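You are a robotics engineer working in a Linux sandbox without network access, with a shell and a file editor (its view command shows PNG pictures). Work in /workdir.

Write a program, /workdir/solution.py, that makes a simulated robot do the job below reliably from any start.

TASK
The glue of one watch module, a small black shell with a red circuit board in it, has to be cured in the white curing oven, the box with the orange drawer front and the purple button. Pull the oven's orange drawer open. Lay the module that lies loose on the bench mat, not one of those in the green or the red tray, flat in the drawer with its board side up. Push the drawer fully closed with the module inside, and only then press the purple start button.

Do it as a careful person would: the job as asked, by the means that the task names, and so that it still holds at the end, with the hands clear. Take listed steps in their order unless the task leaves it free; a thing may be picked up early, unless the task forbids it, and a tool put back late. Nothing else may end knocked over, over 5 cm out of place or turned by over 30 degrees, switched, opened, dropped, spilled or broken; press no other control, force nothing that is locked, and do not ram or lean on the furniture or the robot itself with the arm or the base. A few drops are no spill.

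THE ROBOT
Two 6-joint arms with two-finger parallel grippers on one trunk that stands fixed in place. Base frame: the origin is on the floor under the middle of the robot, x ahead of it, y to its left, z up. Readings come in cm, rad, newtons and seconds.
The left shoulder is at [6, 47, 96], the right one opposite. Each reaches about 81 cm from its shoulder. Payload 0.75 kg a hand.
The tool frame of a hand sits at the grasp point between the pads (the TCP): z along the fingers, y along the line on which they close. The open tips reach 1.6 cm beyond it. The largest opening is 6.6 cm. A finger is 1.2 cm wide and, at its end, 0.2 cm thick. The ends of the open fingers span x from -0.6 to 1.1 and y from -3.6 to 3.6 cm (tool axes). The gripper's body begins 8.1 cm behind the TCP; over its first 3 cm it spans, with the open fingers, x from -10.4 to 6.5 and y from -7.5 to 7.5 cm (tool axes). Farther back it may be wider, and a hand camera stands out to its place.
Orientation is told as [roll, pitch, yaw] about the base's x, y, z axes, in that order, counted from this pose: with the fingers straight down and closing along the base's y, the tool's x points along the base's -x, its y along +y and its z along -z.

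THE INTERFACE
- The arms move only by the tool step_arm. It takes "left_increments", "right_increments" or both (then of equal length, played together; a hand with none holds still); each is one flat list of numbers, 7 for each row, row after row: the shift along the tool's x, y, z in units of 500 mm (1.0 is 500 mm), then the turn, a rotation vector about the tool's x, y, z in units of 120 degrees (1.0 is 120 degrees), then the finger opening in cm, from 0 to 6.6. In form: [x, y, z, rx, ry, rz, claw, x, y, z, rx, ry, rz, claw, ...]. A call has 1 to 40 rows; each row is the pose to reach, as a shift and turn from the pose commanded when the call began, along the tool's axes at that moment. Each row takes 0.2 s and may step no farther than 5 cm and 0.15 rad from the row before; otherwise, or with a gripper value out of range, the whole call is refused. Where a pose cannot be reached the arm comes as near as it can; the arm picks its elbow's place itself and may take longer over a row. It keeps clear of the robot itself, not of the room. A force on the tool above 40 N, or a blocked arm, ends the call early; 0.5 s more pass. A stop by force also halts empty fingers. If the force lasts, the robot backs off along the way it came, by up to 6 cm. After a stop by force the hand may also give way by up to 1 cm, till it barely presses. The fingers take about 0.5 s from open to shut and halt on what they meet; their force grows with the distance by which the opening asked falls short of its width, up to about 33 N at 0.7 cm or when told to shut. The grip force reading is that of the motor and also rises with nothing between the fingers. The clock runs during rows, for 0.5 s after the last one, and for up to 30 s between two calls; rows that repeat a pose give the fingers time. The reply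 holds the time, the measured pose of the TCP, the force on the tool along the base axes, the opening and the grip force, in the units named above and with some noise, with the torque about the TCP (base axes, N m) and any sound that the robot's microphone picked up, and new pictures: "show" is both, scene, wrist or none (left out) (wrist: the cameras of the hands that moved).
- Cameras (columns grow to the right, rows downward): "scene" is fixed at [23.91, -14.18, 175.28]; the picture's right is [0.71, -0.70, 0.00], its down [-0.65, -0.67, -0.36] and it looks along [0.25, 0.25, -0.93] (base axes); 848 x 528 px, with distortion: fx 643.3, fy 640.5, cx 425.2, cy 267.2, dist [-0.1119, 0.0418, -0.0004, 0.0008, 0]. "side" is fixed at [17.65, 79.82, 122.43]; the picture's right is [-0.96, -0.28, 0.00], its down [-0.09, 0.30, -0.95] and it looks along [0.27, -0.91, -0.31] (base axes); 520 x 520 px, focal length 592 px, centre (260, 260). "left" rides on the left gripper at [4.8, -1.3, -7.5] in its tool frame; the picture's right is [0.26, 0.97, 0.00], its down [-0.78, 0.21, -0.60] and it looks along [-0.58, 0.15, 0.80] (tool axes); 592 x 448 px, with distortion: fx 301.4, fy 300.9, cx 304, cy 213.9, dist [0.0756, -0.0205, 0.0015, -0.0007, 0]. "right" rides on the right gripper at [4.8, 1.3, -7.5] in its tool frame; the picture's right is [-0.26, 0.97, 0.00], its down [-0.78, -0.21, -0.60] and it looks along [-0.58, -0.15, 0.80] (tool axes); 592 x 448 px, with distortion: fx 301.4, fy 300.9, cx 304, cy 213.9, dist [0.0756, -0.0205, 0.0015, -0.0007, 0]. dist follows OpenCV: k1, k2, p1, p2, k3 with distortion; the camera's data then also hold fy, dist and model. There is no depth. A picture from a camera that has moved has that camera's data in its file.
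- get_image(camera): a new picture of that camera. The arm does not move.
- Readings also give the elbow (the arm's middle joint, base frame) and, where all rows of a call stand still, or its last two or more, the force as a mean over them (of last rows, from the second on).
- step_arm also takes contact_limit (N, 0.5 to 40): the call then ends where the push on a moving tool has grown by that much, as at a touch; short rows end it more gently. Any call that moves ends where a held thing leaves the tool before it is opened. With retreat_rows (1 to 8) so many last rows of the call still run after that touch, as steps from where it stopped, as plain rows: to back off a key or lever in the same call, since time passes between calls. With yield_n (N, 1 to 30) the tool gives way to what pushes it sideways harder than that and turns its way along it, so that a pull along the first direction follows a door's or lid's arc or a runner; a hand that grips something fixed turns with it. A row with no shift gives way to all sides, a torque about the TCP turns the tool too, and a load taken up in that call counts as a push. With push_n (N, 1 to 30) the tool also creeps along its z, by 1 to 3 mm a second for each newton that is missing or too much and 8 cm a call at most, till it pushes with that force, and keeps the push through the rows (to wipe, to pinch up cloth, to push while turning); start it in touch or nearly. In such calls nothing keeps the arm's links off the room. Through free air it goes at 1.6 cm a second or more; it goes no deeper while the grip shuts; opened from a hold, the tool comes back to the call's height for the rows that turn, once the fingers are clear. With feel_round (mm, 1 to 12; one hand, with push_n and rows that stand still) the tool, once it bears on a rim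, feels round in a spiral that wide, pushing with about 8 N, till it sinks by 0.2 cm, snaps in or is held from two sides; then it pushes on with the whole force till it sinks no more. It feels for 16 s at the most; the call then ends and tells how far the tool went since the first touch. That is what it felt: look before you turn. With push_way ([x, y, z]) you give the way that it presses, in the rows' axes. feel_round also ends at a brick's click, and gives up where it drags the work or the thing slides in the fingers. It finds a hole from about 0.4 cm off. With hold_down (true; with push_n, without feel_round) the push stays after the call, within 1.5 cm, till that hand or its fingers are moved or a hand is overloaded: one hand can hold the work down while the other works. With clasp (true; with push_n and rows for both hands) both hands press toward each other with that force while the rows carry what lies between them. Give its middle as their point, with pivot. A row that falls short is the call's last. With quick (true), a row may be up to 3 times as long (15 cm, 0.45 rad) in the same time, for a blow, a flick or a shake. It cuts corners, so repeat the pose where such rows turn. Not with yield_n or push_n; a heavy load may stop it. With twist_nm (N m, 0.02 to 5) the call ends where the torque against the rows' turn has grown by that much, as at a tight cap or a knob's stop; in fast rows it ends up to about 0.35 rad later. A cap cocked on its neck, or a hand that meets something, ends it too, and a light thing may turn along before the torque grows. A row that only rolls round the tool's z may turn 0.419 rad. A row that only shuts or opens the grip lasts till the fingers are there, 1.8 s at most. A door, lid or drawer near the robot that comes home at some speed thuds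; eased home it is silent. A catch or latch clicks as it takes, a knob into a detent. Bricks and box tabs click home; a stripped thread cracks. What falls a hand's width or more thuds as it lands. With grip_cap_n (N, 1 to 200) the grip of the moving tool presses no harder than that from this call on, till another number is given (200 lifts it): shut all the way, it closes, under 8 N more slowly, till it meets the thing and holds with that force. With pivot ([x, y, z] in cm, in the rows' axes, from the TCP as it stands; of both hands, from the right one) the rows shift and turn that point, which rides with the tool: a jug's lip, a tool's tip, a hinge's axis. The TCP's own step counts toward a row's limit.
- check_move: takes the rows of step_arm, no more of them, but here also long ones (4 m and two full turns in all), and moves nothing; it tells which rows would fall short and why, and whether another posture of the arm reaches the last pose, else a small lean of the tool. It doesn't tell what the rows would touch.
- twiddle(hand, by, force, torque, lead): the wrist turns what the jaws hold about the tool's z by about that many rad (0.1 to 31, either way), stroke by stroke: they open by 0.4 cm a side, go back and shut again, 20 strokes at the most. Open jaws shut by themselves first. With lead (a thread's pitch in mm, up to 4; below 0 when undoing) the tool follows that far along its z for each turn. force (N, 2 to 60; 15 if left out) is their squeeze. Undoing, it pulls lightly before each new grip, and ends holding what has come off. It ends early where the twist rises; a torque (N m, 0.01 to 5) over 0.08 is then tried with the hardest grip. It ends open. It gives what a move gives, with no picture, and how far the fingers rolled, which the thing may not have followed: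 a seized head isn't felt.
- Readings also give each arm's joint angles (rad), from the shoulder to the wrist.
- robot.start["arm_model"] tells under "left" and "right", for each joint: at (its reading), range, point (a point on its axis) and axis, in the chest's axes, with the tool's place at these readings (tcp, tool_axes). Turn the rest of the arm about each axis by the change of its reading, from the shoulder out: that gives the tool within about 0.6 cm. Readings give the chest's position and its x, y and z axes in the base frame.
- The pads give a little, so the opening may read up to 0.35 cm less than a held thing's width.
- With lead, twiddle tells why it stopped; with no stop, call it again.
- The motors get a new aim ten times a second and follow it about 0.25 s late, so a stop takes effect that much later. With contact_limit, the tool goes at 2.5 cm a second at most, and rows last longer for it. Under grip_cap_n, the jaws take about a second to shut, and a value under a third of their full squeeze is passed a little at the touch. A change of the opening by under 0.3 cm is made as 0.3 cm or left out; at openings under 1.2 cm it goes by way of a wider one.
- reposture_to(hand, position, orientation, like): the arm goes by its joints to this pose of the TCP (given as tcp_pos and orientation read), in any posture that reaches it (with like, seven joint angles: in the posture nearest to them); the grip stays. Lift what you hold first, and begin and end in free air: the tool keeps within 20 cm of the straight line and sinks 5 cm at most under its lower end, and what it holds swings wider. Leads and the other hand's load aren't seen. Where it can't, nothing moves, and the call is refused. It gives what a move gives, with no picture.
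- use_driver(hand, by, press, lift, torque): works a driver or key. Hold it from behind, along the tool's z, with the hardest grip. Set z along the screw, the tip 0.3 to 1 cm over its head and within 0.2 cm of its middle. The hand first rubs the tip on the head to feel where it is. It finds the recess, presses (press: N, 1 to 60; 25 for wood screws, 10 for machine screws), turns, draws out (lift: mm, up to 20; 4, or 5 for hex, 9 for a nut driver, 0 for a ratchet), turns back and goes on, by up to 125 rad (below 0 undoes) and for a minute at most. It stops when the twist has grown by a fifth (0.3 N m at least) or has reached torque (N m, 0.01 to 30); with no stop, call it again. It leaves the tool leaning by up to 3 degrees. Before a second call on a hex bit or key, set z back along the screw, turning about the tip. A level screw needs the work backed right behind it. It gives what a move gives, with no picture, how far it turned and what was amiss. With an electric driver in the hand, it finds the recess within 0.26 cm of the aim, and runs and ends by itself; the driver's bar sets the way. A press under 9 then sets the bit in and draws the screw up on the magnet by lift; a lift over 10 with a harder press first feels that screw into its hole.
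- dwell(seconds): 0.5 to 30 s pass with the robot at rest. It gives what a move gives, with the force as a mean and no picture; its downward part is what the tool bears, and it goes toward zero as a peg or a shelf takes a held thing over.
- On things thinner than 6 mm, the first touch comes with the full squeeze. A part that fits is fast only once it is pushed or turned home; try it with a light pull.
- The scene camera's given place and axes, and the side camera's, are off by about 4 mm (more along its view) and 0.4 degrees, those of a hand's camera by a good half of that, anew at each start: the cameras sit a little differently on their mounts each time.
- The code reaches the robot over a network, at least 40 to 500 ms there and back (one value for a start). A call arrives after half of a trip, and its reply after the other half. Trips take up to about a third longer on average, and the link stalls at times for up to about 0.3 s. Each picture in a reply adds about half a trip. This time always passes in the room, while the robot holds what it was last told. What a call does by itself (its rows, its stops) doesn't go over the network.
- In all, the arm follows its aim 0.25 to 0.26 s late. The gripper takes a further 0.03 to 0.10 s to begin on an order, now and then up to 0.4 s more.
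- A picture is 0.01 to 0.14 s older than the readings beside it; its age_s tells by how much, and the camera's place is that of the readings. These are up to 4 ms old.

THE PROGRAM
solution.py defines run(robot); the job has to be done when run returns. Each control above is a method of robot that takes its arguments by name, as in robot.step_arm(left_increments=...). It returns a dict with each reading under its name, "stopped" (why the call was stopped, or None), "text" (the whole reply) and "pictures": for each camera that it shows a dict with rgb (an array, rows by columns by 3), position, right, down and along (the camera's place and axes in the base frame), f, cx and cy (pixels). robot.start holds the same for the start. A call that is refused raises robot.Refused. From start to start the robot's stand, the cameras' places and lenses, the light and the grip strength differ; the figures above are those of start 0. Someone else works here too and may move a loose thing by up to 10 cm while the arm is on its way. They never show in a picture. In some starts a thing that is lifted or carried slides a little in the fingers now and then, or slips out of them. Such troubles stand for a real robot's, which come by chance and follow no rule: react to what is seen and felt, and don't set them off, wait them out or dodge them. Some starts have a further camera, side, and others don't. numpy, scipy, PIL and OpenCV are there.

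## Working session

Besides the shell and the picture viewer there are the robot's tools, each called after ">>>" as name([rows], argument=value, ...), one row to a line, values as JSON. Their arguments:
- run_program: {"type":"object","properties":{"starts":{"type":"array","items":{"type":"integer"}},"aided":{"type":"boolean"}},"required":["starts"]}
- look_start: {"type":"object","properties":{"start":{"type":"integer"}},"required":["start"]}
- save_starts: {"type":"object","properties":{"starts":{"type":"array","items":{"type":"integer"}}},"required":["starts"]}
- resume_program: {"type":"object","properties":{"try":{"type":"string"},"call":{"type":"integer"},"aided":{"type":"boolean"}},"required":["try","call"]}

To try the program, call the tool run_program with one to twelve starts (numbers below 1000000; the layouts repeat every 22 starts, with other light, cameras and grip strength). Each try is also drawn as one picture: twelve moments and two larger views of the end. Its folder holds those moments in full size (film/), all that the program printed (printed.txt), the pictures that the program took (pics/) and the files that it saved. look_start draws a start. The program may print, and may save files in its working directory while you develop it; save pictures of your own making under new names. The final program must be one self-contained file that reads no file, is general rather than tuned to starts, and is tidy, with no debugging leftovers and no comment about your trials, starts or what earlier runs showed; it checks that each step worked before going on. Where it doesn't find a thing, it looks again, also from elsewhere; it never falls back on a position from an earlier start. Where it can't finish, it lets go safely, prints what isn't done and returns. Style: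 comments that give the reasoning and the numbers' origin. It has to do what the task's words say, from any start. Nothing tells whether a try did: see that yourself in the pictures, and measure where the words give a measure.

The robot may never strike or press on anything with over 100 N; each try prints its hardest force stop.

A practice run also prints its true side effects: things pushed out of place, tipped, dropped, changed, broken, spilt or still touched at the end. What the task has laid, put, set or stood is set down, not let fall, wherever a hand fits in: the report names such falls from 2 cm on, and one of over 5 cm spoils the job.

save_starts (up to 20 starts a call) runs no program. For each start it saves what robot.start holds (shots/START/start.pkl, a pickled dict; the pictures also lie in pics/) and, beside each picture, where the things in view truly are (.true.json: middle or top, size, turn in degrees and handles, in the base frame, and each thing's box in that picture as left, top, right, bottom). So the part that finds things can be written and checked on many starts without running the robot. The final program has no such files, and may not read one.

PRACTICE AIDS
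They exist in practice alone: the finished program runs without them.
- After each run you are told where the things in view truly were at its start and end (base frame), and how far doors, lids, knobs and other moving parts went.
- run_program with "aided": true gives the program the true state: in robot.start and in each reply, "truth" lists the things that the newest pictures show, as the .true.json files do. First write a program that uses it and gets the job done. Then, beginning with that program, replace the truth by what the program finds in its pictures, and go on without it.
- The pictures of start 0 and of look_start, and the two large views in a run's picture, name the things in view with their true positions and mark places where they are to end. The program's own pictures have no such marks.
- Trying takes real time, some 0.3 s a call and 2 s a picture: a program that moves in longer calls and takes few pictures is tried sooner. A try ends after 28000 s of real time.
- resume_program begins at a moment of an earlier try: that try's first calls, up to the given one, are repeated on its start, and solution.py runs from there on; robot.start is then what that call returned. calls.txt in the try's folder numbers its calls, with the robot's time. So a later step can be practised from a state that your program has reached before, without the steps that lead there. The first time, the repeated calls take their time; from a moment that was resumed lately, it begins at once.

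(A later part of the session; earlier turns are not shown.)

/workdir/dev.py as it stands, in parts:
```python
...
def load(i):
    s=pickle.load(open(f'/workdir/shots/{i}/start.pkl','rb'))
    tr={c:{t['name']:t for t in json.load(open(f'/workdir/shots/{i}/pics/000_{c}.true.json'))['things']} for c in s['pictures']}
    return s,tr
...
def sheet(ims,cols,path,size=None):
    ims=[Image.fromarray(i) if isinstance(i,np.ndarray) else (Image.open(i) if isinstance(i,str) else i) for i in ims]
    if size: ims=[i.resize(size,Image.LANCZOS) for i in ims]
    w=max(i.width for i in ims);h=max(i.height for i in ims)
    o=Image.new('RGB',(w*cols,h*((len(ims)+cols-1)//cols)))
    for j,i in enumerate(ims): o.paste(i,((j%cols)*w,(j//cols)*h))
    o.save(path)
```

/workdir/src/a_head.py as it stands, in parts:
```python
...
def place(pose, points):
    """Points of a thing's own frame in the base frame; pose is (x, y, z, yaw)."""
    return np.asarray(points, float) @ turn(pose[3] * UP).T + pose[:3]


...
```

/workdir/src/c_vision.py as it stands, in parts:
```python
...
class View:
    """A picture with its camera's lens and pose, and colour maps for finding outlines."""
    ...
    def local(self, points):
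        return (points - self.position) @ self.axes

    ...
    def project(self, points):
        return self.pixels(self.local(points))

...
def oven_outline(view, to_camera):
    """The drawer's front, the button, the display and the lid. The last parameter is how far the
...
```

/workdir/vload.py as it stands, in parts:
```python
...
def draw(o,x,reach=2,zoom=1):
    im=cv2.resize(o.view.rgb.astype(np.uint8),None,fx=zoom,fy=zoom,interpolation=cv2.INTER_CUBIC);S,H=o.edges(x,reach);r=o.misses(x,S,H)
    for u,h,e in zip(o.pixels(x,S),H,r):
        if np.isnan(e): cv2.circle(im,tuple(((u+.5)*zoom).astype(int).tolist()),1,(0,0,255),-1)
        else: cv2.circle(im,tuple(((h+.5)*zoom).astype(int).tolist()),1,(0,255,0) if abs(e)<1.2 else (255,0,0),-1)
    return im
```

```bash
cd /workdir && cat src/c_vision.py
```

```text
# ---------------------------------------------------------------- pictures

class View:
    """A picture with its camera's lens and pose, and colour maps for finding outlines."""

    def __init__(self, picture):
        self.rgb = np.asarray(picture["rgb"], np.float32)
        self.position = np.array(picture["position"], float)
        self.axes = np.array([picture["right"], picture["down"], picture["along"]], float).T
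        self.focal = np.array([picture["f"], picture.get("fy", picture["f"])])
        self.centre = np.array([picture["cx"], picture["cy"]])
        self.dist = np.array(picture.get("dist", np.zeros(5)), float)
        self.hidden = np.zeros(self.rgb.shape[:2], np.uint8)

        smooth = cv2.GaussianBlur(self.rgb, (0, 0), 0.7)
        red, green, blue = smooth.transpose(2, 0, 1)
        hue, sat, value = cv2.cvtColor(smooth / 255, cv2.COLOR_RGB2HSV).transpose(2, 0, 1)
        grey = smooth.mean(axis=2)
        # Per colour: a linear measure that falls at such a thing's edge (linear, so that blur
        # does not shift the edge), and a lenient test for the colour, which lets casts pass.
        self.level = {"orange": red - blue, "purple": (red + blue) / 2 - green,
                      "white": np.minimum(red, blue), "dark": -grey, "black": -green}
        tests = {"orange": (hue > 14) & (hue < 52) & (sat > 0.45) & (value > 0.1),
                 "purple": (hue > 245) & (hue < 305) & (sat > 0.2) & (value > 0.25),
                 "white": (sat < 0.3) & (value > 0.3), "dark": grey < 130, "black": green < 110}
        self.mask = {name: test.astype(np.float32) for name, test in tests.items()}

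    def local(self, points):
        return (points - self.position) @ self.axes

    def pixels(self, local):
        """Pixels of points given in the camera's own axes (OpenCV's lens model)."""
        k1, k2, p1, p2 = self.dist[:4]
        depth = np.maximum(local[..., 2], 0.3)
        x, y = local[..., 0] / depth, local[..., 1] / depth
        r2 = np.minimum(x * x + y * y, 2.0)         # the polynomial only holds inside the picture
        radial = 1 + k1 * r2 + k2 * r2 * r2
        bent = np.stack([x * radial + 2 * p1 * x * y + p2 * (r2 + 2 * x * x),
                         y * radial + p1 * (r2 + 2 * y * y) + 2 * p2 * x * y], axis=-1)
        return bent * self.focal + self.centre

    def project(self, points):
        return self.pixels(self.local(points))

    def at_height(self, pixel, z):
        lens = np.array([[self.focal[0], 0, self.centre[0]], [0, self.focal[1], self.centre[1]], [0, 0, 1]])
        flat = cv2.undistortPoints(np.array([[pixel]], float), lens, self.dist)[0, 0]
        ray = self.axes @ np.r_[flat, 1.0]
        return self.position + ray * (z - self.position[2]) / ray[2]

    def shows(self, pixels, margin=0):
        size = np.array(self.hidden.shape[::-1])
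        inside = ((pixels >= margin) & (pixels <= size - 1 - margin)).all(axis=-1)
        return inside & (lookup(self.hidden, pixels) == 0)

    def flatten(self, pose, xs, ys, z):
        """The picture as seen from above on a plane of a thing's frame, and where it is valid."""
        x, y = np.meshgrid(xs, ys)
        pixels = self.project(place(pose, np.stack([x, y, np.full_like(x, z)], axis=-1))).astype(np.float32)
        return cv2.remap(self.rgb, pixels, None, cv2.INTER_LINEAR), self.shows(pixels)


def lookup(image, pixels):
    """Nearest pixel's value, or the border's for points outside."""
    index = np.clip(np.round(pixels), 0, np.array(image.shape[::-1]) - 1).astype(int)
    return image[index[..., 1], index[..., 0]]


class Outline:
    """A model made of convex parts, fitted to the edges of a picture.

    parts: (colour, points, keep) each; keep(a, b) tells whether the edge between two corners may
    be used. arrange(x) gives all the parts' points in camera axes for the parameters x.
    """

    def __init__(self, view, parts, arrange, spacing):
        self.view, self.parts, self.arrange, self.spacing = view, parts, arrange, spacing
        self.first = np.cumsum([0] + [len(points) for _, points, _ in parts])

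    def sample(self, x):
        """Points along each part's silhouette: part, two corners, share between them, outward normal."""
        local, rows = self.arrange(x), []
        for number, (_, points, keep) in enumerate(self.parts):
            own = local[self.first[number]:self.first[number + 1]]
            middle = own.mean(axis=0)
            facing = own @ Rotation.align_vectors([UP], [middle])[0].as_matrix().T
            if facing[:, 2].min() < 0.5 or middle[2] < 1:
                continue
            hull = cv2.convexHull((facing[:, :2] / facing[:, 2:]).astype(np.float32), returnPoints=False)[:, 0]
            for a, b in zip(hull, np.roll(hull, -1)):
                if keep and not keep(points[a], points[b]):
                    continue
                length = np.linalg.norm(points[a] - points[b])
                count = max(1, int(length / self.spacing))
                share = (np.arange(count) + 0.5) / count
                if count > 6:                       # corners are rounded off
                    share = share[2:-2]
                spots = own[a] + share[:, None] * (own[b] - own[a])
                pixels = self.view.pixels(spots)
                along = self.view.pixels(spots + 1e-3 * (own[b] - own[a])) - pixels
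                normal = along[:, ::-1] * [1, -1] / (np.linalg.norm(along, axis=1, keepdims=True) + 1e-12)
                normal *= np.sign(((pixels - self.view.pixels(middle)) * normal).sum(axis=1, keepdims=True))
                ends = np.tile([number, self.first[number] + a, self.first[number] + b], (len(share), 1))
                rows.append(np.c_[ends, share, normal][spots[:, 2] > 1])
        return np.concatenate(rows) if rows else np.zeros((0, 6))

    def pixels(self, x, samples):
        local = self.arrange(x)
        a, b = local[samples[:, 1].astype(int)], local[samples[:, 2].astype(int)]
        return self.view.pixels(a + samples[:, 3:4] * (b - a))

    def edges(self, x, reach):
        """Visible samples, and for each the strongest fitting edge within reach px (nan: none)."""
        samples = self.sample(x)
        samples = samples[self.view.shows(self.pixels(x, samples), margin=5)]
        start, found = self.pixels(x, samples), np.full((len(samples), 2), np.nan)
        steps = np.arange(-reach - 3, reach + 3.01, 0.5)
        for number, (colour, _, _) in enumerate(self.parts):
            own = np.nonzero(samples[:, 0] == number)[0]
            line = start[own, None] + steps[:, None] * samples[own, None, 4:6]
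            level = map_coordinates(self.view.level[colour], [line[..., 1], line[..., 0]], order=1, mode="nearest")
            coloured = lookup(self.view.mask[colour], line) > 0
            fall = (level[:, :-4] - level[:, 4:])[:, 4:-4]      # over 2 px
            fits = coloured[:, 1:-11] & self.view.shows(line[:, 6:-6])
            if colour in ("orange", "purple"):
                fits &= ~coloured[:, 12:]
            best = np.clip(np.argmax(fall * fits, axis=1), 1, fall.shape[1] - 2)
            before, peak, after = (fall[np.arange(len(own)), best + d] for d in (-1, 0, 1))
            good = fits[np.arange(len(own)), best] & (peak > 8) & (peak >= np.maximum(before, after))
            offset = steps[6 + best] + 0.25 * (before - after) / np.minimum(before - 2 * peak + after, -1e-6)
            found[own[good]] = (start[own] + offset[:, None] * samples[own, 4:6])[good]
        return samples, found

    def misses(self, x, samples, found):
        return ((self.pixels(x, samples) - found) * samples[:, 4:6]).sum(axis=1)

    def fit(self, x, expected, spread, reaches):
        """Parameters that fit the edges and stay near the expected ones, with two counts per part:
        samples in sight, and samples that lie within 1.2 px of an edge."""
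        for reach in reaches:
            samples, found = self.edges(x, reach)
            have = ~np.isnan(found[:, 0])
            weight = np.ones(have.sum())
            for _ in range(3):                      # reweighting makes stray edges count for little
                x = least_squares(lambda v: np.r_[weight * self.misses(v, samples[have], found[have]),
                                                  (v - expected) / spread], x, x_scale=spread, max_nfev=3).x
                weight = 1 / np.hypot(1, self.misses(x, samples[have], found[have]) / max(0.5, reach / 4))
        part = samples[:, 0].astype(int)
        close = np.abs(self.misses(x, samples[have], found[have])) < 1.2
        return x, np.bincount(part, minlength=len(self.parts)), np.bincount(part[have][close], minlength=len(self.parts))


# ---------------------------------------------------------------- the oven in pictures

def oven_outline(view, to_camera):
    """The drawer's front, the button, the display and the lid. The last parameter is how far the
    drawer stands out; to_camera(x, points) takes points from the oven's frame to the camera's."""
    button = np.r_[circle(*BUTTON[:2], 11.47, 0.99), circle(*BUTTON[:2], 12.25, 0.99)]
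    parts = [("orange", FRONT, None), ("purple", button, None), ("dark", DISPLAY, None),
             ("white", LID, lambda a, b: max(a[2], b[2]) > 10)]     # the lid's foot has no contrast
    points = np.concatenate([part[1] for part in parts])
    slides = np.outer(np.arange(len(points)) < len(FRONT), [-1, 0, 0])
    return Outline(view, parts, lambda x: to_camera(x, points + x[-1] * slides), 0.3)


def find_oven(view):
    """The oven's pose and the drawer's opening from one whole view, or None."""
    lid = box(np.linspace(1.5, 15.5, 6), np.linspace(-8, 8, 6), [11])
    lid = lid[(np.abs(lid[:, 0] - 10.5) > 2) & (np.abs(lid[:, 0] - 4.5) > 2)]
    dark = np.r_[box([9.5, 11.6], [-3.3, 0, 3.3], [11]), np.tile(DIAL, (4, 1))]
    grey = -view.level["dark"]
    count, _, stats, middles = cv2.connectedComponentsWithStats(view.mask["purple"].astype(np.uint8))
    guesses = []
    # Each purple spot may be the button: turn the lid about it till white and dark fall right.
    for spot in sorted(range(1, count), key=lambda i: -stats[i, cv2.CC_STAT_AREA])[:8]:
        top = view.at_height(middles[spot], BENCH_GUESS + 12)
        for yaw in np.radians(np.arange(-60, 61, 3)):       # the front must face the robot
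            pose = np.r_[top - turn(yaw * UP) @ [BUTTON[0], BUTTON[1], 12], yaw]
            bright = lookup(view.level["white"], view.project(place(pose, lid))).mean()
            guesses.append((bright - lookup(grey, view.project(place(pose, dark))).mean(), pose))
    if not guesses:
        return None
    pose = max(guesses, key=lambda guess: guess[0])[1]
    outline = oven_outline(view, lambda x, points: view.local(place(x[:4], points)))
    x = np.r_[pose, 0.0]
    x, seen, close = outline.fit(x, x, np.array([3, 3, 3, 0.2, 0.3]), (8, 5, 3, 2))
    if close[1] < 6 or close[2] < 15 or close[3] < 60:      # about half of each is there
        return None
    return x[:4]


# ---------------------------------------------------------------- the module in pictures

def module_picture(yaw, ground, scale):
    """A sketch of the module from above, turned by yaw, on the given ground colour."""
    fine, half = 3, int(4.6 / scale)
    sketch = np.full(((2 * half + 1) * fine, (2 * half + 1) * fine, 3), ground, np.float32)
    shapes = [((25, 25, 25), shell_points()), ((205, 95, 105), box([-1.6, 1.6], [-1.3, 1.3], [0])),
              ((50, 50, 55), circle(*MOTOR[:2], 0, MOTOR[2])), ((235, 235, 235), box(*BATTERY, [0])),
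              ((235, 215, 90), box([2.2, 2.8], BATTERY[1], [0]))]
    for colour, points in shapes:
        corners = (place(np.r_[0, 0, 0, yaw], points)[:, :2] / scale + half + 0.5) * fine
        cv2.fillConvexPoly(sketch, cv2.convexHull(corners.astype(np.int32)), colour)
    return cv2.GaussianBlur(cv2.resize(sketch, None, fx=1 / fine, fy=1 / fine, interpolation=cv2.INTER_AREA), (0, 0), 0.6)


def module_candidates(view, middle, radius):
    """Places within radius of middle (a point on the ground) that look like a module with its board
    up, best first: (likeness, pose, colour of the ground round it)."""
    scale = 0.2
    span = np.arange(-radius - 5, radius + 5, scale)
    flat, valid = view.flatten(np.r_[middle, 0], span, span, 0.6)
    if valid.sum() < 2000:
        return []
    ground = np.median(flat[valid], axis=0)
    flat[~valid] = ground
    # Brightness, red against green, and yellow. Glare whitens the board, so none will do alone.
    mix = np.array([[0.3, 0.4, 0.3], [1.3, -1.3, 0], [0.5, 0.5, -1]], np.float32).T
    yaws = np.radians(np.arange(0, 360, 10))
    scores = np.array([cv2.matchTemplate(flat @ mix, module_picture(yaw, ground, scale) @ mix, cv2.TM_CCOEFF_NORMED)
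                       for yaw in yaws])
    best, half, found = scores.max(axis=0), (len(span) - scores.shape[1]) // 2, []
    for _ in range(8):
        row, column = np.unravel_index(np.argmax(best), best.shape)
        if best[row, column] < 0.5:
            break
        patch = flat[row:row + 2 * half + 1, column:column + 2 * half + 1]
        board = patch[half - 5:half + 6, half - 5:half + 6].mean(axis=(0, 1))
        around = np.median(patch.reshape(-1, 3), axis=0)
        if board[0] - board[1] > max(around[0] - around[1], -25) + 20:
            shift = [span[column + half], span[row + half], 0]
            found.append((best[row, column], np.r_[middle + shift, yaws[scores[:, row, column].argmax()]], around))
        cv2.circle(best, (int(column), int(row)), int(3 / scale), 0, -1)
    return found


def fit_module(view, pose, height_spread):
    """The module's pose refined on the shell's outline (the size gives the distance), or None."""
    shell = shell_points()
    outline = Outline(view, [("black", shell, None)], lambda x: view.local(place(x, shell)), 0.15)
    pixel = np.linalg.norm(pose[:3] - view.position) / view.focal[0]
    reaches = [max(2, round(cm / pixel)) for cm in (0.5, 0.3, 0.15, 0.05)]
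    pose, seen, close = outline.fit(pose, pose, np.array([1, 1, height_spread, 0.3]), reaches)
    return pose if seen[0] >= 25 and close[0] >= 0.55 * seen[0] else None
```

```bash
cd /workdir && cat dev.py kin.py xlib.py vload.py t_scene.py
```

```text
import json,pickle,numpy as np,cv2
from scipy.spatial.transform import Rotation as Rot
from PIL import Image
def load(i):
    s=pickle.load(open(f'/workdir/shots/{i}/start.pkl','rb'))
    tr={c:{t['name']:t for t in json.load(open(f'/workdir/shots/{i}/pics/000_{c}.true.json'))['things']} for c in s['pictures']}
    return s,tr
def loadpic(path):
    p=json.load(open(path[:-4]+'.json'))
    p={k:(np.array(v,float) if isinstance(v,list) else v) for k,v in p.items()}
    p['rgb']=np.array(Image.open(path).convert('RGB'));return p
def KD(p):
    return np.array([[p['f'],0,p['cx']],[0,p.get('fy',p['f']),p['cy']],[0,0,1.]]),np.array(p.get('dist',np.zeros(5)),float)
def camR(p): return np.array([p['right'],p['down'],p['along']]).T
def proj(p,X):
    K,D=KD(p);Y=(np.atleast_2d(X)-p['position'])@camR(p)
    return cv2.projectPoints(Y,np.zeros(3),np.zeros(3),K,D)[0][:,0]
def rays(p,uv):
    K,D=KD(p);n=cv2.undistortPoints(np.array(uv,float).reshape(-1,1,2),K,D)[:,0]
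    d=np.c_[n,np.ones(len(n))]@camR(p).T;return d/np.linalg.norm(d,axis=1)[:,None]
def onz(p,uv,z):
    d=rays(p,uv);return p['position']+d*((z-p['position'][2])/d[:,2])[:,None]
def sheet(ims,cols,path,size=None):
    ims=[Image.fromarray(i) if isinstance(i,np.ndarray) else (Image.open(i) if isinstance(i,str) else i) for i in ims]
    if size: ims=[i.resize(size,Image.LANCZOS) for i in ims]
    w=max(i.width for i in ims);h=max(i.height for i in ims)
    o=Image.new('RGB',(w*cols,h*((len(ims)+cols-1)//cols)))
    for j,i in enumerate(ims): o.paste(i,((j%cols)*w,(j//cols)*h))
    o.save(path)
import numpy as np
from scipy.spatial.transform import Rotation as Rot
from scipy.optimize import least_squares
def axes(az,tilt,roll=0):
    a,t=np.radians([az,tilt]);u=np.array([np.cos(a),np.sin(a),0]);k=np.array([0,0,1.])
    z=np.sin(t)*u-np.cos(t)*k;x=-np.cos(t)*u-np.sin(t)*k
    return np.c_[x,np.cross(z,x),z]@Rot.from_euler('z',roll,degrees=True).as_matrix()
def fk(m,q):
    p=np.array(m['tcp'],float);R=np.array(m['tool_axes']).T
    for j in range(6,-1,-1):
        a=np.array(m['axis'][j])
        if not a.any(): continue
        r=Rot.from_rotvec(a/np.linalg.norm(a)*(q[j]-m['at'][j])).as_matrix();c=np.array(m['point'][j])
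        p=c+r@(p-c);R=r@R
    return p+[0,0,96],R
def ik(m,p,R,q0=None):
    idx=[0,1,3,4,5,6];rg=np.array(m['range'])[idx]
    def full(x): q=np.zeros(7);q[idx]=x;return q
    def f(x):
        a,b=fk(m,full(x));return np.r_[a-p,20*Rot.from_matrix(b@R.T).as_rotvec()]
    r=least_squares(f,np.array(m['at'] if q0 is None else q0)[idx],bounds=(rg[:,0],rg[:,1]))
    return full(r.x),np.linalg.norm(r.fun)
import numpy as np, pickle, cv2
from scipy.spatial.transform import Rotation as Rot
np.set_printoptions(precision=2,suppress=True)
R0=np.diag([-1.,1,-1])
def axes(az,tilt,roll=0):
    a,t=np.radians([az,tilt]);u=np.array([np.cos(a),np.sin(a),0]);k=np.array([0,0,1.])
    z=np.sin(t)*u-np.cos(t)*k;x=-np.cos(t)*u-np.sin(t)*k
    return np.c_[x,np.cross(z,x),z]@Rot.from_euler('z',roll,degrees=True).as_matrix()
LOG=[]
class Arm:
    def __init__(s,robot,name):
        s.robot=robot;s.n=name;s.claw=robot.start[name+'_grip_width'];s.take(robot.start);s.cR=s.R.copy();s.cp=s.p.copy()
        s.claw=min(s.claw,6.6)
    def take(s,r):
        s.r=r;s.p=np.array(r[s.n+'_tcp_pos']);s.R=Rot.from_euler('xyz',r[s.n+'_orientation']).as_matrix()@R0
        s.F=np.array(r[s.n+'_wrist_force']);s.w=r[s.n+'_grip_width'];s.q=np.array(r[s.n+'_joint angles'])
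        LOG.append({k:v for k,v in r.items() if k!='pictures'})
        return r
    def by(s,d,dR=None,claw=None,step=3.,hold=0,tag='',**kw):
        d=np.array(d,float);rv=np.zeros(3) if dR is None else Rot.from_matrix(dR).as_rotvec()
        if claw is not None: s.claw=claw
        n=int(max(1,np.ceil(np.linalg.norm(d)/step),np.ceil(np.linalg.norm(rv)/.13)))
        rows=[]
        for i in list(range(1,n+1))+[n]*hold:
            rows+=list(s.cR.T@d*i/n/50)+list(s.cR.T@rv*i/n/np.radians(120))+[s.claw]
        r=s.take(s.robot.step_arm(**{s.n+'_increments':[float(x) for x in rows]},**kw))
        s.cp=s.cp+d;s.cR=Rot.from_rotvec(rv).as_matrix()@s.cR
        LOG[-1].update(cp=s.cp.copy(),cR=s.cR.copy(),tag=tag)
        if tag: print(tag,s.n,'t',r['clock'],'p',s.p,'cmd-p',s.cp-s.p,'dR',np.degrees(Rot.from_matrix(s.cR@s.R.T).as_rotvec()),'F',s.F,'w',s.w,r[s.n+'_grasp_force'],r['stopped'])
        return r
    def to(s,p,R=None,**kw):
        return s.by(np.array(p)-s.p,None if R is None else R@s.R.T,**kw)
def save():
    pickle.dump(LOG,open('log.pkl','wb'))
import glob
exec(''.join(open(f).read() for f in sorted(glob.glob('/workdir/src/[a-y]_*.py'))))
from dev import load,loadpic,sheet,pickle,json,Image
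np.set_printoptions(precision=2,suppress=True,linewidth=200)
def draw(o,x,reach=2,zoom=1):
    im=cv2.resize(o.view.rgb.astype(np.uint8),None,fx=zoom,fy=zoom,interpolation=cv2.INTER_CUBIC);S,H=o.edges(x,reach);r=o.misses(x,S,H)
    for u,h,e in zip(o.pixels(x,S),H,r):
        if np.isnan(e): cv2.circle(im,tuple(((u+.5)*zoom).astype(int).tolist()),1,(0,0,255),-1)
        else: cv2.circle(im,tuple(((h+.5)*zoom).astype(int).tolist()),1,(0,255,0) if abs(e)<1.2 else (255,0,0),-1)
    return im
from vload import *
import time,sys
for i in range(int(sys.argv[1]),int(sys.argv[2])):
    s,tr=load(i);T={};[T.update(t) for t in tr.values()]
    t0=time.time();v=View(s['pictures']['scene']);o=find_oven(v);t1=time.time()
    O=np.array(T['curing start button']['centre'])+[-4.5,5,-11.9];M=np.array(T['wet-glued watch module']['centre'])-[0,0,.5]
    if o is None: print(i,'NO OVEN');continue
    C=module_candidates(v,place(o,[-5,0,0]),42)
    print(i,'oven',o[:3]-O,round(np.degrees(o[3]),2),'t',round(t1-t0,2),round(time.time()-t1,2),' | '.join(f'{c[0]:.2f} {(c[1][:2]-M[:2]-o[:2]+O[:2]).round(1)} {np.degrees(c[1][3]):.0f} h{cv2.cvtColor(c[2][None,None]/255,cv2.COLOR_RGB2HSV)[0,0,0]:.0f}' for c in C))
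```

```bash
cd /workdir && cat vis0.py dims.py lag.py solution.py | head -500
```

```text
from dev import *
from scipy.optimize import least_squares
from scipy.ndimage import map_coordinates
np.set_printoptions(precision=2,suppress=True,linewidth=200)
CAMP=np.array([4.78,-1.25,-7.55]);CAMR=np.array([[0.2561,0.9667,0],[-0.7761,0.2055,-0.5962],[-0.5763,0.1528,0.8029]]).T
def box(x,y,z): return np.array([[a,b,c] for a in x for b in y for c in z],float)
def ring(c,r,n=16,ax=(0,1)):
    P=np.tile(np.array(c,float),(n,1));a=np.arange(n)*2*np.pi/n;P[:,ax[0]]+=r*np.cos(a);P[:,ax[1]]+=r*np.sin(a);return P
D0=dict(px0=-.6,px1=-.1,phw=8.7,pz0=.8,pz1=7.8,dx0=9.15,dx1=11.85,dhw=3.75,br=1.,bz=11.5,hw=9.5,lx0=0,lx1=17,lz=11,hr=.45,hx=-3.3)
def parts(D,op):
    return [('orange',box([D['px0']-op,D['px1']-op],[-D['phw'],D['phw']],[D['pz0'],D['pz1']])),
     ('dark',box([D['dx0'],D['dx1']],[-D['dhw'],D['dhw']],[11.03])),
     ('purple',np.r_[ring((4.5,-5,D['bz']),D['br']),ring((4.5,-5,12.25),D['br'])]),
     ('white',box([D['lx0'],D['lx1']],[-D['hw'],D['hw']],[1,D['lz']])),
     ('bar',np.r_[ring((D['hx']-op,-2.4,5),D['hr'],12,(0,2)),ring((D['hx']-op,2.4,5),D['hr'],12,(0,2))])]
def feats(rgb):
    f=cv2.GaussianBlur(rgb.astype(np.float32),(0,0),.7);r,g,b=f[...,0],f[...,1],f[...,2];l=(r+g+b)/3
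    hsv=cv2.cvtColor(f/255,cv2.COLOR_RGB2HSV);h,s,v=hsv[...,0],hsv[...,1],hsv[...,2]
    F=dict(orange=r-b,dark=-l,purple=(r+b)/2-g,white=np.minimum(r,b),bar=-l)
    C=dict(orange=(h>14)&(h<50)&(s>.45)&(v>.12),dark=l<110,purple=(h>250)&(h<300)&(s>.2)&(v>.25),white=(s<.3)&(v>.3),bar=(l<110)&(s<.45))
    return F,C
def fingers(p0,w):
    m=np.zeros(p0['rgb'].shape[:2],np.uint8);q=dict(p0,position=CAMP,right=CAMR[:,0],down=CAMR[:,1],along=CAMR[:,2])
    for s in(-1,1):
        P=np.r_[box([-.65,.7],[s*w/2,s*(w/2+.25)],[1.6]),box([-2.7,2.7],[s*(w/2+.4),s*(w/2+2.9)],[-4.2]),box([-2.7,1.5],[s*(w/2+.4),s*(w/2+2.9)],[-7])]
        Y=(P-CAMP)@CAMR;uv=Y[:,:2]/Y[:,2:]*p0['f']+[p0['cx'],p0['cy']]
        cv2.fillConvexPoly(m,cv2.convexHull(np.round(uv).astype(np.int32)),1)
    return cv2.dilate(m,np.ones((21,21),np.uint8))
def corrected(p,x):
    R=camR(p);Rt=R@CAMR.T;tcp=p['position']-Rt@CAMP;E=Rot.from_rotvec(x[:3]).as_matrix();R=E@R
    return dict(p,position=tcp+x[3:6]+E@Rt@CAMP,right=R[:,0],down=R[:,1],along=R[:,2])
def pj(p,P):
    Y=(P-p['position'])@camR(p);z=np.maximum(Y[:,2:],.5);n=Y[:,:2]/z;k=p.get('dist',np.zeros(5));r2=np.minimum((n**2).sum(1,keepdims=True),2.)
    x,y=n[:,:1],n[:,1:];d=n*(1+k[0]*r2+k[1]*r2**2)+np.c_[2*k[2]*x*y+k[3]*(r2+2*x*x),k[2]*(r2+2*y*y)+2*k[3]*x*y]
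    return d*[p['f'],p.get('fy',p['f'])]+[p['cx'],p['cy']]
def samples(q,O,PP,mask):
    out=[]
    for k,(kind,P) in enumerate(PP):
        Y=(P+O-q['position'])@camR(q);d=(P+O).mean(0)-q['position'];Rv=Rot.align_vectors([[0,0,1]],[d])[0].as_matrix()
        Y=(P+O-q['position'])@Rv.T;n=(Y[:,:2]/Y[:,2:]).astype(np.float32)
        idx=cv2.convexHull(n,returnPoints=False)[:,0];c=pj(q,(P+O).mean(0)[None])[0]
        for a,b in zip(idx,np.roll(idx,-1)):
            L=np.linalg.norm(P[a]-P[b])
            if kind=='white' and max(P[a][2],P[b][2])<2: continue
            if kind=='bar' and L<3: continue
            N=max(1,int(L/.3));t=(np.arange(N)+.5)/N
            if L>2: t=t[(t*L>.5)&((1-t)*L>.5)]
            X=P[a]+t[:,None]*(P[b]-P[a])+O;u=pj(q,X);tg=pj(q,X+(P[b]-P[a])*1e-3)-u;nn=np.c_[tg[:,1],-tg[:,0]];nn/=np.linalg.norm(nn,axis=1)[:,None]+1e-12
            nn*=np.sign(((u-c)*nn).sum(1))[:,None]
            for j in range(len(t)):
                if 6<u[j,0]<mask.shape[1]-6 and 6<u[j,1]<mask.shape[0]-6 and not mask[int(u[j,1]),int(u[j,0])] and not(kind=='white' and X[j,2]-O[2]<8 and P[a][0]<5): out.append((k,a,b,t[j],*u[j],*nn[j]))
    return np.array(out)
def search(S,PP,F,C,r):
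    s=np.arange(-r-3,r+3.01,.5);keep=[];hit=[]
    for row in S:
        kind=PP[int(row[0])][0];U=row[4:6]+s[:,None]*row[6:8]
        f=map_coordinates(F[kind],U.T[::-1],order=1,mode='nearest');c=map_coordinates(C[kind].astype(np.float32),U.T[::-1],order=1,mode='nearest')
        g=(f[:-4]-f[4:])[4:-4];ok=c[1:-11]>.5
        if kind in('orange','purple'): ok&=c[12:]<.5
        g2=np.where(ok,g,0);j=int(np.argmax(g2))
        if g2[j]<10 or j in(0,len(g)-1) or g[j]<max(g[j-1],g[j+1]): continue
        dj=.5*(g[j-1]-g[j+1])/(g[j-1]-2*g[j]+g[j+1]-1e-9)
        keep.append(row);hit.append(row[4:6]+(s[6+j]+.5*dj)*row[6:8])
    return np.array(keep),np.array(hit)
def resid(q,O,PP,S,H):
    off=np.cumsum([0]+[len(P) for _,P in PP])[S[:,0].astype(int)];A=np.concatenate([P for _,P in PP])
    a=A[off+S[:,1].astype(int)];b=A[off+S[:,2].astype(int)]
    return ((pj(q,a+S[:,3:4]*(b-a)+O)-H)*S[:,6:8]).sum(1)
def coarse(p,O,PP,C,mask):
    best=(-9,None);S=samples(p,O,PP,mask*0);S=S[S[:,0]<3]
    off=np.cumsum([0]+[len(P) for _,P in PP])[S[:,0].astype(int)];A=np.concatenate([P for _,P in PP]);a=A[off+S[:,1].astype(int)];b=A[off+S[:,2].astype(int)];X=a+S[:,3:4]*(b-a)+O
    G=np.stack([cv2.GaussianBlur(C[k].astype(np.float32),(0,0),3)*(1-mask) for k,_ in PP[:3]]);k=S[:,0].astype(int);w=np.array([1,.3,2])[k]
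    for e in np.stack(np.meshgrid(*[np.radians(np.arange(-8,8.1,1.33))]*3),-1).reshape(-1,3):
        u=pj(corrected(p,np.r_[e,0,0,0]),X)
        i=np.clip(u-3*S[:,6:8],0,[591,447]).astype(int);o=np.clip(u+3*S[:,6:8],0,[591,447]).astype(int)
        sc=(w*(G[k,i[:,1],i[:,0]]-G[k,o[:,1],o[:,0]])).sum()
        if sc>best[0]:best=(sc,e)
    return np.r_[best[1],0,0,0]
def fit(p,O,D,op,w,x=None):
    F,C=feats(p['rgb']);mask=fingers(p,w);PP=parts(D,op)
    if x is None: x=coarse(p,O,PP,C,mask)
    for r in(14,10,6,4,2,2):
        S,H=search(samples(corrected(p,x),O,PP,mask),PP,F,C,r)
        R=least_squares(lambda x:np.r_[resid(corrected(p,x),O,PP,S,H),x[:3]/.06,x[3:]/1.],x,loss='cauchy',f_scale=max(.5,r/4));x=R.x
    return x,S,H,R
def draw(p,x,O,PP,S,H):
    im=cv2.resize(p['rgb'],None,fx=1,fy=1);r=resid(corrected(p,x),O,PP,S,H)
    for u in samples(corrected(p,x),O,PP,fingers(p,6.6)*0)[:,4:6]: im[int(u[1]+.5),int(u[0]+.5)]=(0,0,255)
    for h,e in zip(H,r): cv2.circle(im,(int(h[0]+.5),int(h[1]+.5)),1,(0,255,0) if abs(e)<1 else (255,0,0),-1)
    return im
if __name__=='__main__':
    O=np.array([59.5,3,75.]);ims=[];data=[]
    L=[('003','000',0,6.6),('003','002',0,6.6),('003','007',0,6.6),('003','008',0,6.6),('003','010',0,6.6),('003','011',0,6.6),('003','013',0,3.5),('003','014',0,3.5),('003','017',0,3.5),('003','024',0,6.6),('003','025',0,6.6),('004','012',0,6.6),('004','013',0,3.5),('004','016',0,3.5),('004','031',12.5,3.5),('004','032',12.5,6.6),('004','033',12.5,6.6),('004','034',12.5,6.6),('004','035',12.5,6.6),('004','037',12.5,6.6)]
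    for r,n,op,w in L:
        p=loadpic(f'runs/{r}_start0/pics/{n}_left.png');x,S,H,R=fit(p,O,D0,op,w,np.r_[np.radians([0,-1,-4.5]),0,0,0]);data.append((p,x,op,S,H,w))
        Rt=camR(p)@CAMR.T;sd=np.sqrt(np.diag(np.linalg.inv(R.jac.T@R.jac)))
        print(r,n,'tcp',p['position']-Rt@CAMP,'E',np.degrees(x[:3]),'tool',np.degrees(Rt.T@x[:3]),'e',x[3:],len(S),np.median(abs(R.fun)).round(2),'sd',np.degrees(sd[:3]).max().round(2),sd[3:].max().round(2))
        ims.append(draw(p,x,O,parts(D0,op),S,H))
    pickle.dump(data,open('fit0.pkl','wb'))
    sheet([ims[i] for i in(0,3,6,13,16,17)],3,'pics/a.png')
from vis0 import *
data=pickle.load(open('fit0.pkl','rb'));O=np.array([59.5,3,75.])
keys=[k for k in D0 if k not in('hx',)];D=dict(D0)
for it in range(3):
    data=[(p,)+(lambda r:(r[0],op,r[1],r[2],w))(fit(p,O,D,op,w,x)) for p,x,op,S,H,w in data]
    def f(v):
        Dn=dict(D,**dict(zip(keys,v)));out=[(v[:len(keys)]-[D0[k] for k in keys])/.3]
        for j,(p,x,op,S,H,w) in enumerate(data):
            x=v[len(keys)+6*j:][:6];out+=[resid(corrected(p,x),O,parts(Dn,op),S,H),x[3:]/.5]
        return np.concatenate(out)
    v=least_squares(f,np.r_[[D[k] for k in keys],np.concatenate([d[1] for d in data])],loss='cauchy',f_scale=.5,max_nfev=15).x
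    D.update(zip(keys,v));print({k:round(float(D[k]),2) for k in keys})
    data=[(d[0],v[len(keys)+6*j:][:6])+d[2:] for j,d in enumerate(data)]
for p,x,op,S,H,w in data:
    Rt=camR(p)@CAMR.T;r=resid(corrected(p,x),O,parts(D,op),S,H)
    print('tcp',p['position']-Rt@CAMP,'E',np.degrees(x[:3]),'tool',np.degrees(Rt.T@x[:3]),'e',x[3:],'et',Rt.T@x[3:],len(S),np.median(abs(r)).round(2))
from kin import *;import pickle,sys
np.set_printoptions(precision=1,suppress=True,linewidth=200)
log=pickle.load(open(sys.argv[1]+'/log.pkl','rb'));m=log[0]['arm_model']['left'];idx=[0,1,3,4,5,6]
prev=None;R0=np.diag([-1,1,-1.])
for k,r in enumerate(log[1:]):
    q=np.array(r['left_joint angles']);p=np.array(r['left_tcp_pos']);R=Rot.from_euler('xyz',r['left_orientation']).as_matrix()@R0
    if 'cp' in r: qc,_=ik(m,r['cp'],r['cR'],q);cp=r['cp']
    qr,_=ik(m,p,R,q)
    if prev is not None and (k<25 or 36<k): print(k,'mv' if 'cp' in r else 'dw','dq',((qr-prev)*1e3)[idx],'lag',((qc-qr)*1e3)[idx],'mm',(cp-p)*10,'fk',(fk(m,q)[0]-p)*10,'F',np.array(r['left_wrist_force']))
    prev=qr
import numpy as np, pickle, cv2
from scipy.spatial.transform import Rotation as Rot
np.set_printoptions(precision=2,suppress=True)
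R0=np.diag([-1.,1,-1])
def axes(az,tilt,roll=0):
    a,t=np.radians([az,tilt]);u=np.array([np.cos(a),np.sin(a),0]);k=np.array([0,0,1.])
    z=np.sin(t)*u-np.cos(t)*k;x=-np.cos(t)*u-np.sin(t)*k
    return np.c_[x,np.cross(z,x),z]@Rot.from_euler('z',roll,degrees=True).as_matrix()
LOG=[]
class Arm:
    def __init__(s,robot,name):
        s.robot=robot;s.n=name;s.claw=robot.start[name+'_grip_width'];s.take(robot.start);s.cR=s.R.copy();s.cp=s.p.copy()
        s.claw=min(s.claw,6.6)
    def take(s,r):
        s.r=r;s.p=np.array(r[s.n+'_tcp_pos']);s.R=Rot.from_euler('xyz',r[s.n+'_orientation']).as_matrix()@R0
        s.F=np.array(r[s.n+'_wrist_force']);s.w=r[s.n+'_grip_width'];s.q=np.array(r[s.n+'_joint angles'])
        LOG.append({k:v for k,v in r.items() if k!='pictures'})
        return r
    def by(s,d,dR=None,claw=None,step=3.,hold=0,tag='',**kw):
        d=np.array(d,float);rv=np.zeros(3) if dR is None else Rot.from_matrix(dR).as_rotvec()
        if claw is not None: s.claw=claw
        n=int(max(1,np.ceil(np.linalg.norm(d)/step),np.ceil(np.linalg.norm(rv)/.13)))
        rows=[]
        for i in list(range(1,n+1))+[n]*hold:
            rows+=list(s.cR.T@d*i/n/50)+list(s.cR.T@rv*i/n/np.radians(120))+[s.claw]
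        r=s.take(s.robot.step_arm(**{s.n+'_increments':[float(x) for x in rows]},**kw))
        s.cp=s.cp+d;s.cR=Rot.from_rotvec(rv).as_matrix()@s.cR
        LOG[-1].update(cp=s.cp.copy(),cR=s.cR.copy(),tag=tag)
        if tag: print(tag,s.n,'t',r['clock'],'p',s.p,'cmd-p',s.cp-s.p,'dR',np.degrees(Rot.from_matrix(s.cR@s.R.T).as_rotvec()),'F',s.F,'w',s.w,r[s.n+'_grasp_force'],r['stopped'])
        return r
    def to(s,p,R=None,**kw):
        return s.by(np.array(p)-s.p,None if R is None else R@s.R.T,**kw)
def save():
    pickle.dump(LOG,open('log.pkl','wb'))
def run(robot):
    L=Arm(robot,'left');rng=np.random.default_rng(0)
    LOG[-1]['model']=robot.start['arm_model']
    L.to([44,20,90],axes(-90,10))
    for amp,ra in((3,.1),(3,.1),(3,.1),(3,.1),(3,.1),(1,.04),(1,.04),(1,.04),(1,.04),(.3,.01),(.3,.01),(.3,.01),(.3,.01)):
        d=rng.normal(size=3)*amp*.7;r=rng.normal(size=3)*ra
        L.by(d,Rot.from_rotvec(r).as_matrix());L.take(robot.dwell(seconds=1))
        L.by(-d,Rot.from_rotvec(-r).as_matrix())
    for k in range(12): L.by([0,0,-.25])
    for k in range(12): L.by([0,0,.25])
    save()
```

View /workdir/start0/pics/000_scene.png

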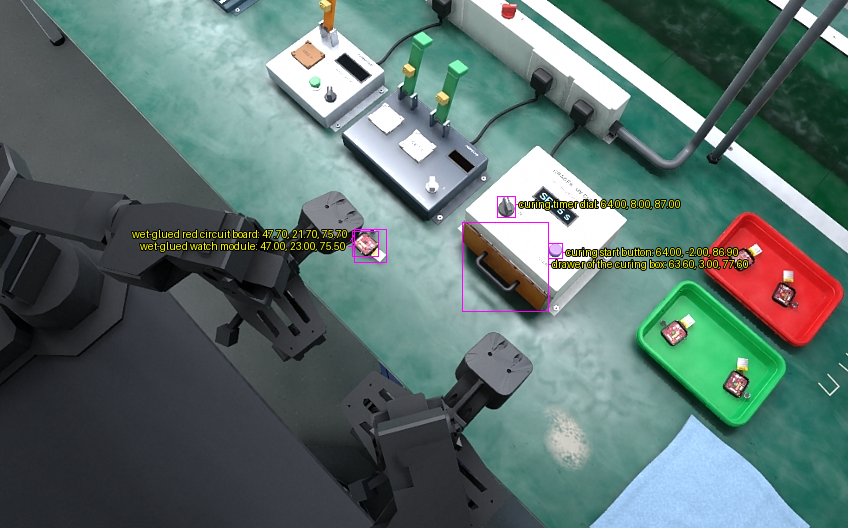

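```bash
cd /workdir && python -c "
from dev import *
sheet(['shots/22/pics/000_scene.png','shots/30/pics/000_scene.png'],2,'pics/a.png')
" && cat runs/004_start0/printed.txt | cut -c1-220 && cat runs/004_start0/calls.txt | cut -c1-120 | head -70; nproc
```

```text
 right t 2.5 p [ 22.06 -36.28 118.14] cmd-p [-0.3  -0.03  0.05] dR [-0.52 -0.12 -0.11] F [8.1 6.6 9.2] w 6.6 0.1 None
front left t 5.2 p [ 36.12  27.75 103.37] cmd-p [-0.12  0.25  0.63] dR [-0.21 -1.1  -0.38] F [ 13.3 -12.2   4. ] w 6.6 0.1 None
front left t 7.2 p [ 36.14  28.12 104.02] cmd-p [-0.26  0.13  0.61] dR [-0.21 -1.1  -0.28] F [ 13.5 -11.1   5.4] w 3.3 0.0 None
front left t 9.2 p [ 36.02  28.09 104.03] cmd-p [-0.28  0.04  0.58] dR [-0.24 -1.   -0.26] F [ 14.2 -11.1   5. ] w 0.0 25.7 None
sidev left t 13.2 p [ 35.69  28.08 104.33] cmd-p [ 0.03 -0.04  0.25] dR [ 0.38 -0.62  0.16] F [-6.8  7.2 -7.2] w 3.3 0.0 None
ov1 left t 16.5 p [40.09  3.32 88.37] cmd-p [ 0.14 -0.36 -0.12] dR [ 0.05 -0.31 -0.26] F [-10.6  17.1  -0.7] w 6.6 0.1 None
h1 left t 20.1 p [50.65  4.52 84.34] cmd-p [0.23 0.19 1.  ] dR [-0.35 -0.77 -0.6 ] F [  8.7 -11.4  -3.8] w 3.51 0.1 None
h2 left t 21.4 p [53.37  4.14 83.86] cmd-p [ 0.32  0.09 -0.12] dR [ 0.06 -0.15 -0.16] F [-10.3  11.2   6. ] w 3.51 0.0 None
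h4 left t 23.1 p [56.26  2.95 80.12] cmd-p [ 0.26  0.14 -0.24] dR [ 0.54 -0.11  0.1 ] F [-14.8  14.1   5.8] w 3.51 0.0 None
shut left t 24.9 p [56.37  2.91 80.22] cmd-p [ 0.15  0.18 -0.34] dR [ 1.11 -0.45 -0.26] F [-9.5 10.6  5. ] w 0.86 32.7 None
pull left t 27.0 p [54.96  2.91 80.21] cmd-p [-0.44  0.18 -0.33] dR [ 1.24 -0.07 -0.74] F [ 12.7 -13.    0.9] w 0.86 33.1 None
pull left t 28.5 p [53.04  2.93 80.21] cmd-p [-0.52  0.16 -0.33] dR [ 1.36 -0.09 -0.74] F [ 11.4 -13.    0.2] w 0.86 33.5 None
pull left t 30.2 p [51.1   2.92 80.26] cmd-p [-0.58  0.17 -0.38] dR [ 1.47 -0.11 -0.74] F [ 10.9 -11.2  -0.4] w 0.86 33.2 None
pull left t 31.7 p [49.09  2.93 80.28] cmd-p [-0.57  0.16 -0.4 ] dR [ 1.49  0.   -0.76] F [ 11.  -10.1   0.3] w 0.86 33.1 None
pull left t 33.4 p [47.11  2.92 80.28] cmd-p [-0.59  0.17 -0.4 ] dR [ 1.47 -0.11 -0.74] F [  9.5 -11.4  -0.9] w 0.86 33.3 None
pull left t 34.9 p [45.07  2.93 80.29] cmd-p [-0.55  0.16 -0.41] dR [ 1.49  0.   -0.87] F [  8.8 -10.6   0.7] w 0.86 32.8 None
pull left t 36.7 p [44.07  2.96 80.31] cmd-p [-1.55  0.13 -0.43] dR [ 1.95  0.32 -0.95] F [ 2.9 -2.5 -0.2] w 0.86 32.4 stopped in row 4 (left hand): the force on the tool passed its limit at 40 N (the readings are from a
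[{'name': 'drawer of the curing box', 'centre': [51.1, 3.0, 77.6], 'handles': [[43.7, 3.0, 80.0]], 'moves': 'slides', 'axis': [-1.0, 0.0, 0.0], 'now': 12.5, 'shut_open': [0.0, 12.5]}, {'name': 'tray of the curing box', '
open left t 38.8 p [44.03  3.04 80.19] cmd-p [-1.51  0.05 -0.31] dR [ 1.4   0.14 -0.9 ] F [ 1.1  0.  -0.9] w 3.46 0.0 None
back left t 40.1 p [38.59  5.1  84.8 ] cmd-p [-1.53  0.06  0.54] dR [ 0.79  0.02 -0.97] F [  8.2 -12.   -8.8] w 3.46 0.1 None
look left t 42.5 p [45.58 17.47 98.82] cmd-p [-0.91 -0.41 -0.28] dR [ 2.    0.83 -1.03] F [-16.8  11.8  -5.4] w 6.55 0.0 None
look left t 44.9 p [48.57 11.14 94.32] cmd-p [-1.28 -0.55 -0.6 ] dR [ 1.99  0.39 -0.67] F [-23.8  20.   -5.9] w 6.55 0.0 None
look2 left t 47.2 p [51.84 16.68 88.22] cmd-p [-0.92 -0.23  1.18] dR [ 0.93 -1.35 -0.78] F [ 22.1 -11.5  -2.2] w 6.55 0.1 None
look2 left t 48.6 p [52.02 22.76 83.97] cmd-p [-0.74  0.01  1.21] dR [ 1.39 -1.15 -0.92] F [19.2 -8.6 -3.7] w 6.55 0.0 None
look2 left t 51.1 p [ 42.49  33.17 100.06] cmd-p [-1.03 -0.16  1.15] dR [ 2.38 -0.38 -1.11] F [14.4 -5.8  1.3] w 6.55 0.0 None
1 2.5 s step_arm
2 5.2 s step_arm
3 5.6 s get_image
4 7.2 s step_arm
5 7.6 s get_image
6 9.2 s step_arm
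7 9.6 s get_image
8 13.2 s step_arm
9 13.4 s get_image
10 16.5 s step_arm
11 20.1 s step_arm
12 21.4 s step_arm
13 23.1 s step_arm
14 24.9 s step_arm
15 25.3 s get_image
16 27.0 s step_arm
17 28.5 s step_arm
18 30.2 s step_arm
19 31.7 s step_arm
20 33.4 s step_arm
21 34.9 s step_arm
22 36.7 s step_arm
23 37.1 s get_image
24 38.8 s step_arm
25 40.1 s step_arm
26 42.5 s step_arm
27 44.9 s step_arm
28 47.2 s step_arm
29 48.6 s step_arm
30 51.1 s step_arm
31 51.5 s get_image
2
```

View /workdir/pics/a.png

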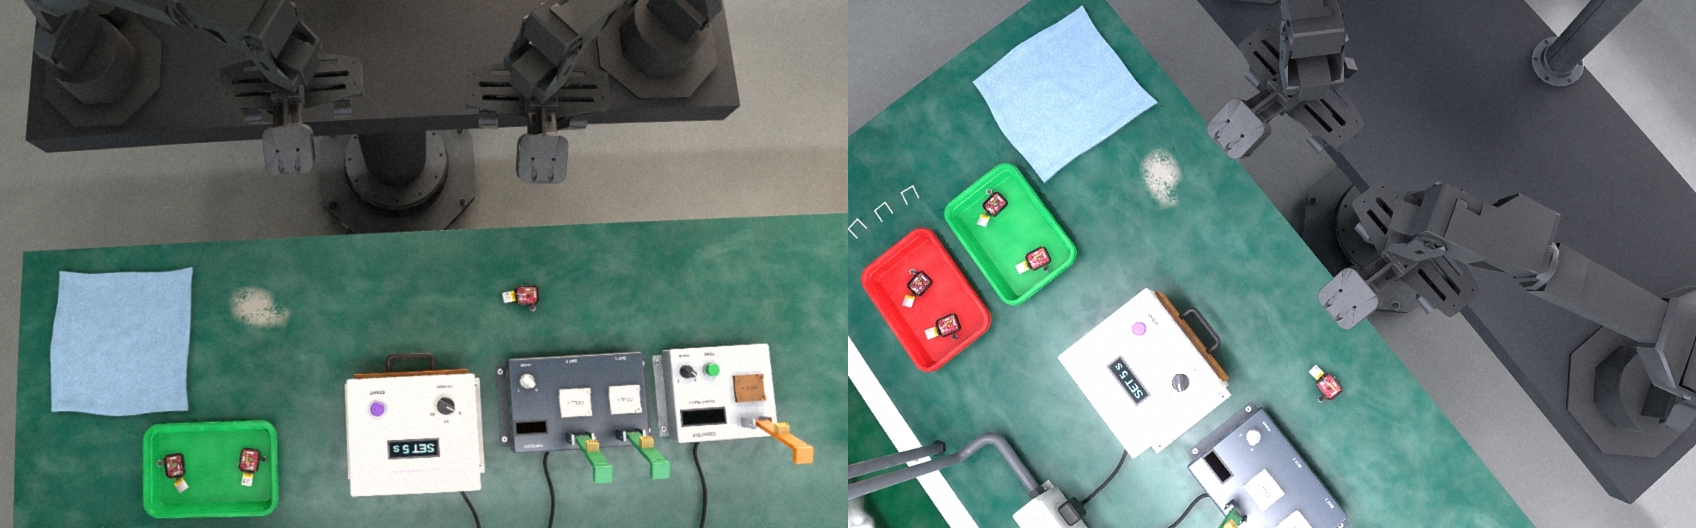

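```bash
cd /workdir && cat > t1.py <<'EOF'
from vload import *
ims=[]
for i in (22,30):
    s,tr=load(i);T={};[T.update(t) for t in tr.values()]
    v=View(s['pictures']['scene'])
    O=np.array(T['curing start button']['centre'])+[-4.5,5,-11.9]
    count, _, stats, middles = cv2.connectedComponentsWithStats(v.mask["purple"].astype(np.uint8))
    print(count,sorted(stats[1:,4])[::-1][:12], v.project(O+BUTTON))
    u=v.project(O+BUTTON).astype(int);print(cv2.cvtColor(v.rgb[u[1]-3:u[1]+4:3,u[0]-3:u[0]+4:3]/255,cv2.COLOR_RGB2HSV))
    outline = oven_outline(v, lambda x, points: v.local(place(x[:4], points)))
    x=np.r_[O,0,0]
    x,seen,close=outline.fit(x, x, np.array([3, 3, 3, 0.2, 0.3]), (8, 5, 3, 2));print(x[:3]-O,x[3:],seen,close)
    ims.append(draw(outline,x,2,2))
sheet(ims,1,'pics/a.png')
EOF
python t1.py
```

```text
2 [np.int32(173)] [377.75 406.52]
[[[273.16   0.4    0.75]
  [273.26   0.44   0.82]
  [277.5    0.28   0.91]]

 [[272.18   0.5    0.86]
  [273.82   0.49   0.88]
  [273.33   0.5    0.85]]

 [[272.43   0.51   0.86]
  [272.97   0.49   0.89]
  [271.89   0.49   0.89]]]
[-0.5   0.14  4.33] [-0.   -0.81] [146  20  52 175] [124   3  26 148]
2 [np.int32(94)] [289.57 324.16]
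[[[300.     0.     1.  ]
  [300.     0.04   1.  ]
  [300.     0.02   1.  ]]

 [[285.71   0.18   0.93]
  [295.47   0.21   1.  ]
  [295.64   0.22   1.  ]]

 [[297.69   0.2    1.  ]
  [296.67   0.21   1.  ]
  [298.93   0.22   0.99]]]
[0.25 0.59 0.25] [-0.   -0.01] [146  20  52 123] [134  14   1 123]
```

```bash
cd /workdir && python -c "
from dev import *
a=Image.open('pics/a.png');sheet([a.crop((640,680,1040,1020)),a.crop((380,1056+540,780,1056+940))],2,'pics/b.png',(800,700))"
```

```text
(no output)
```

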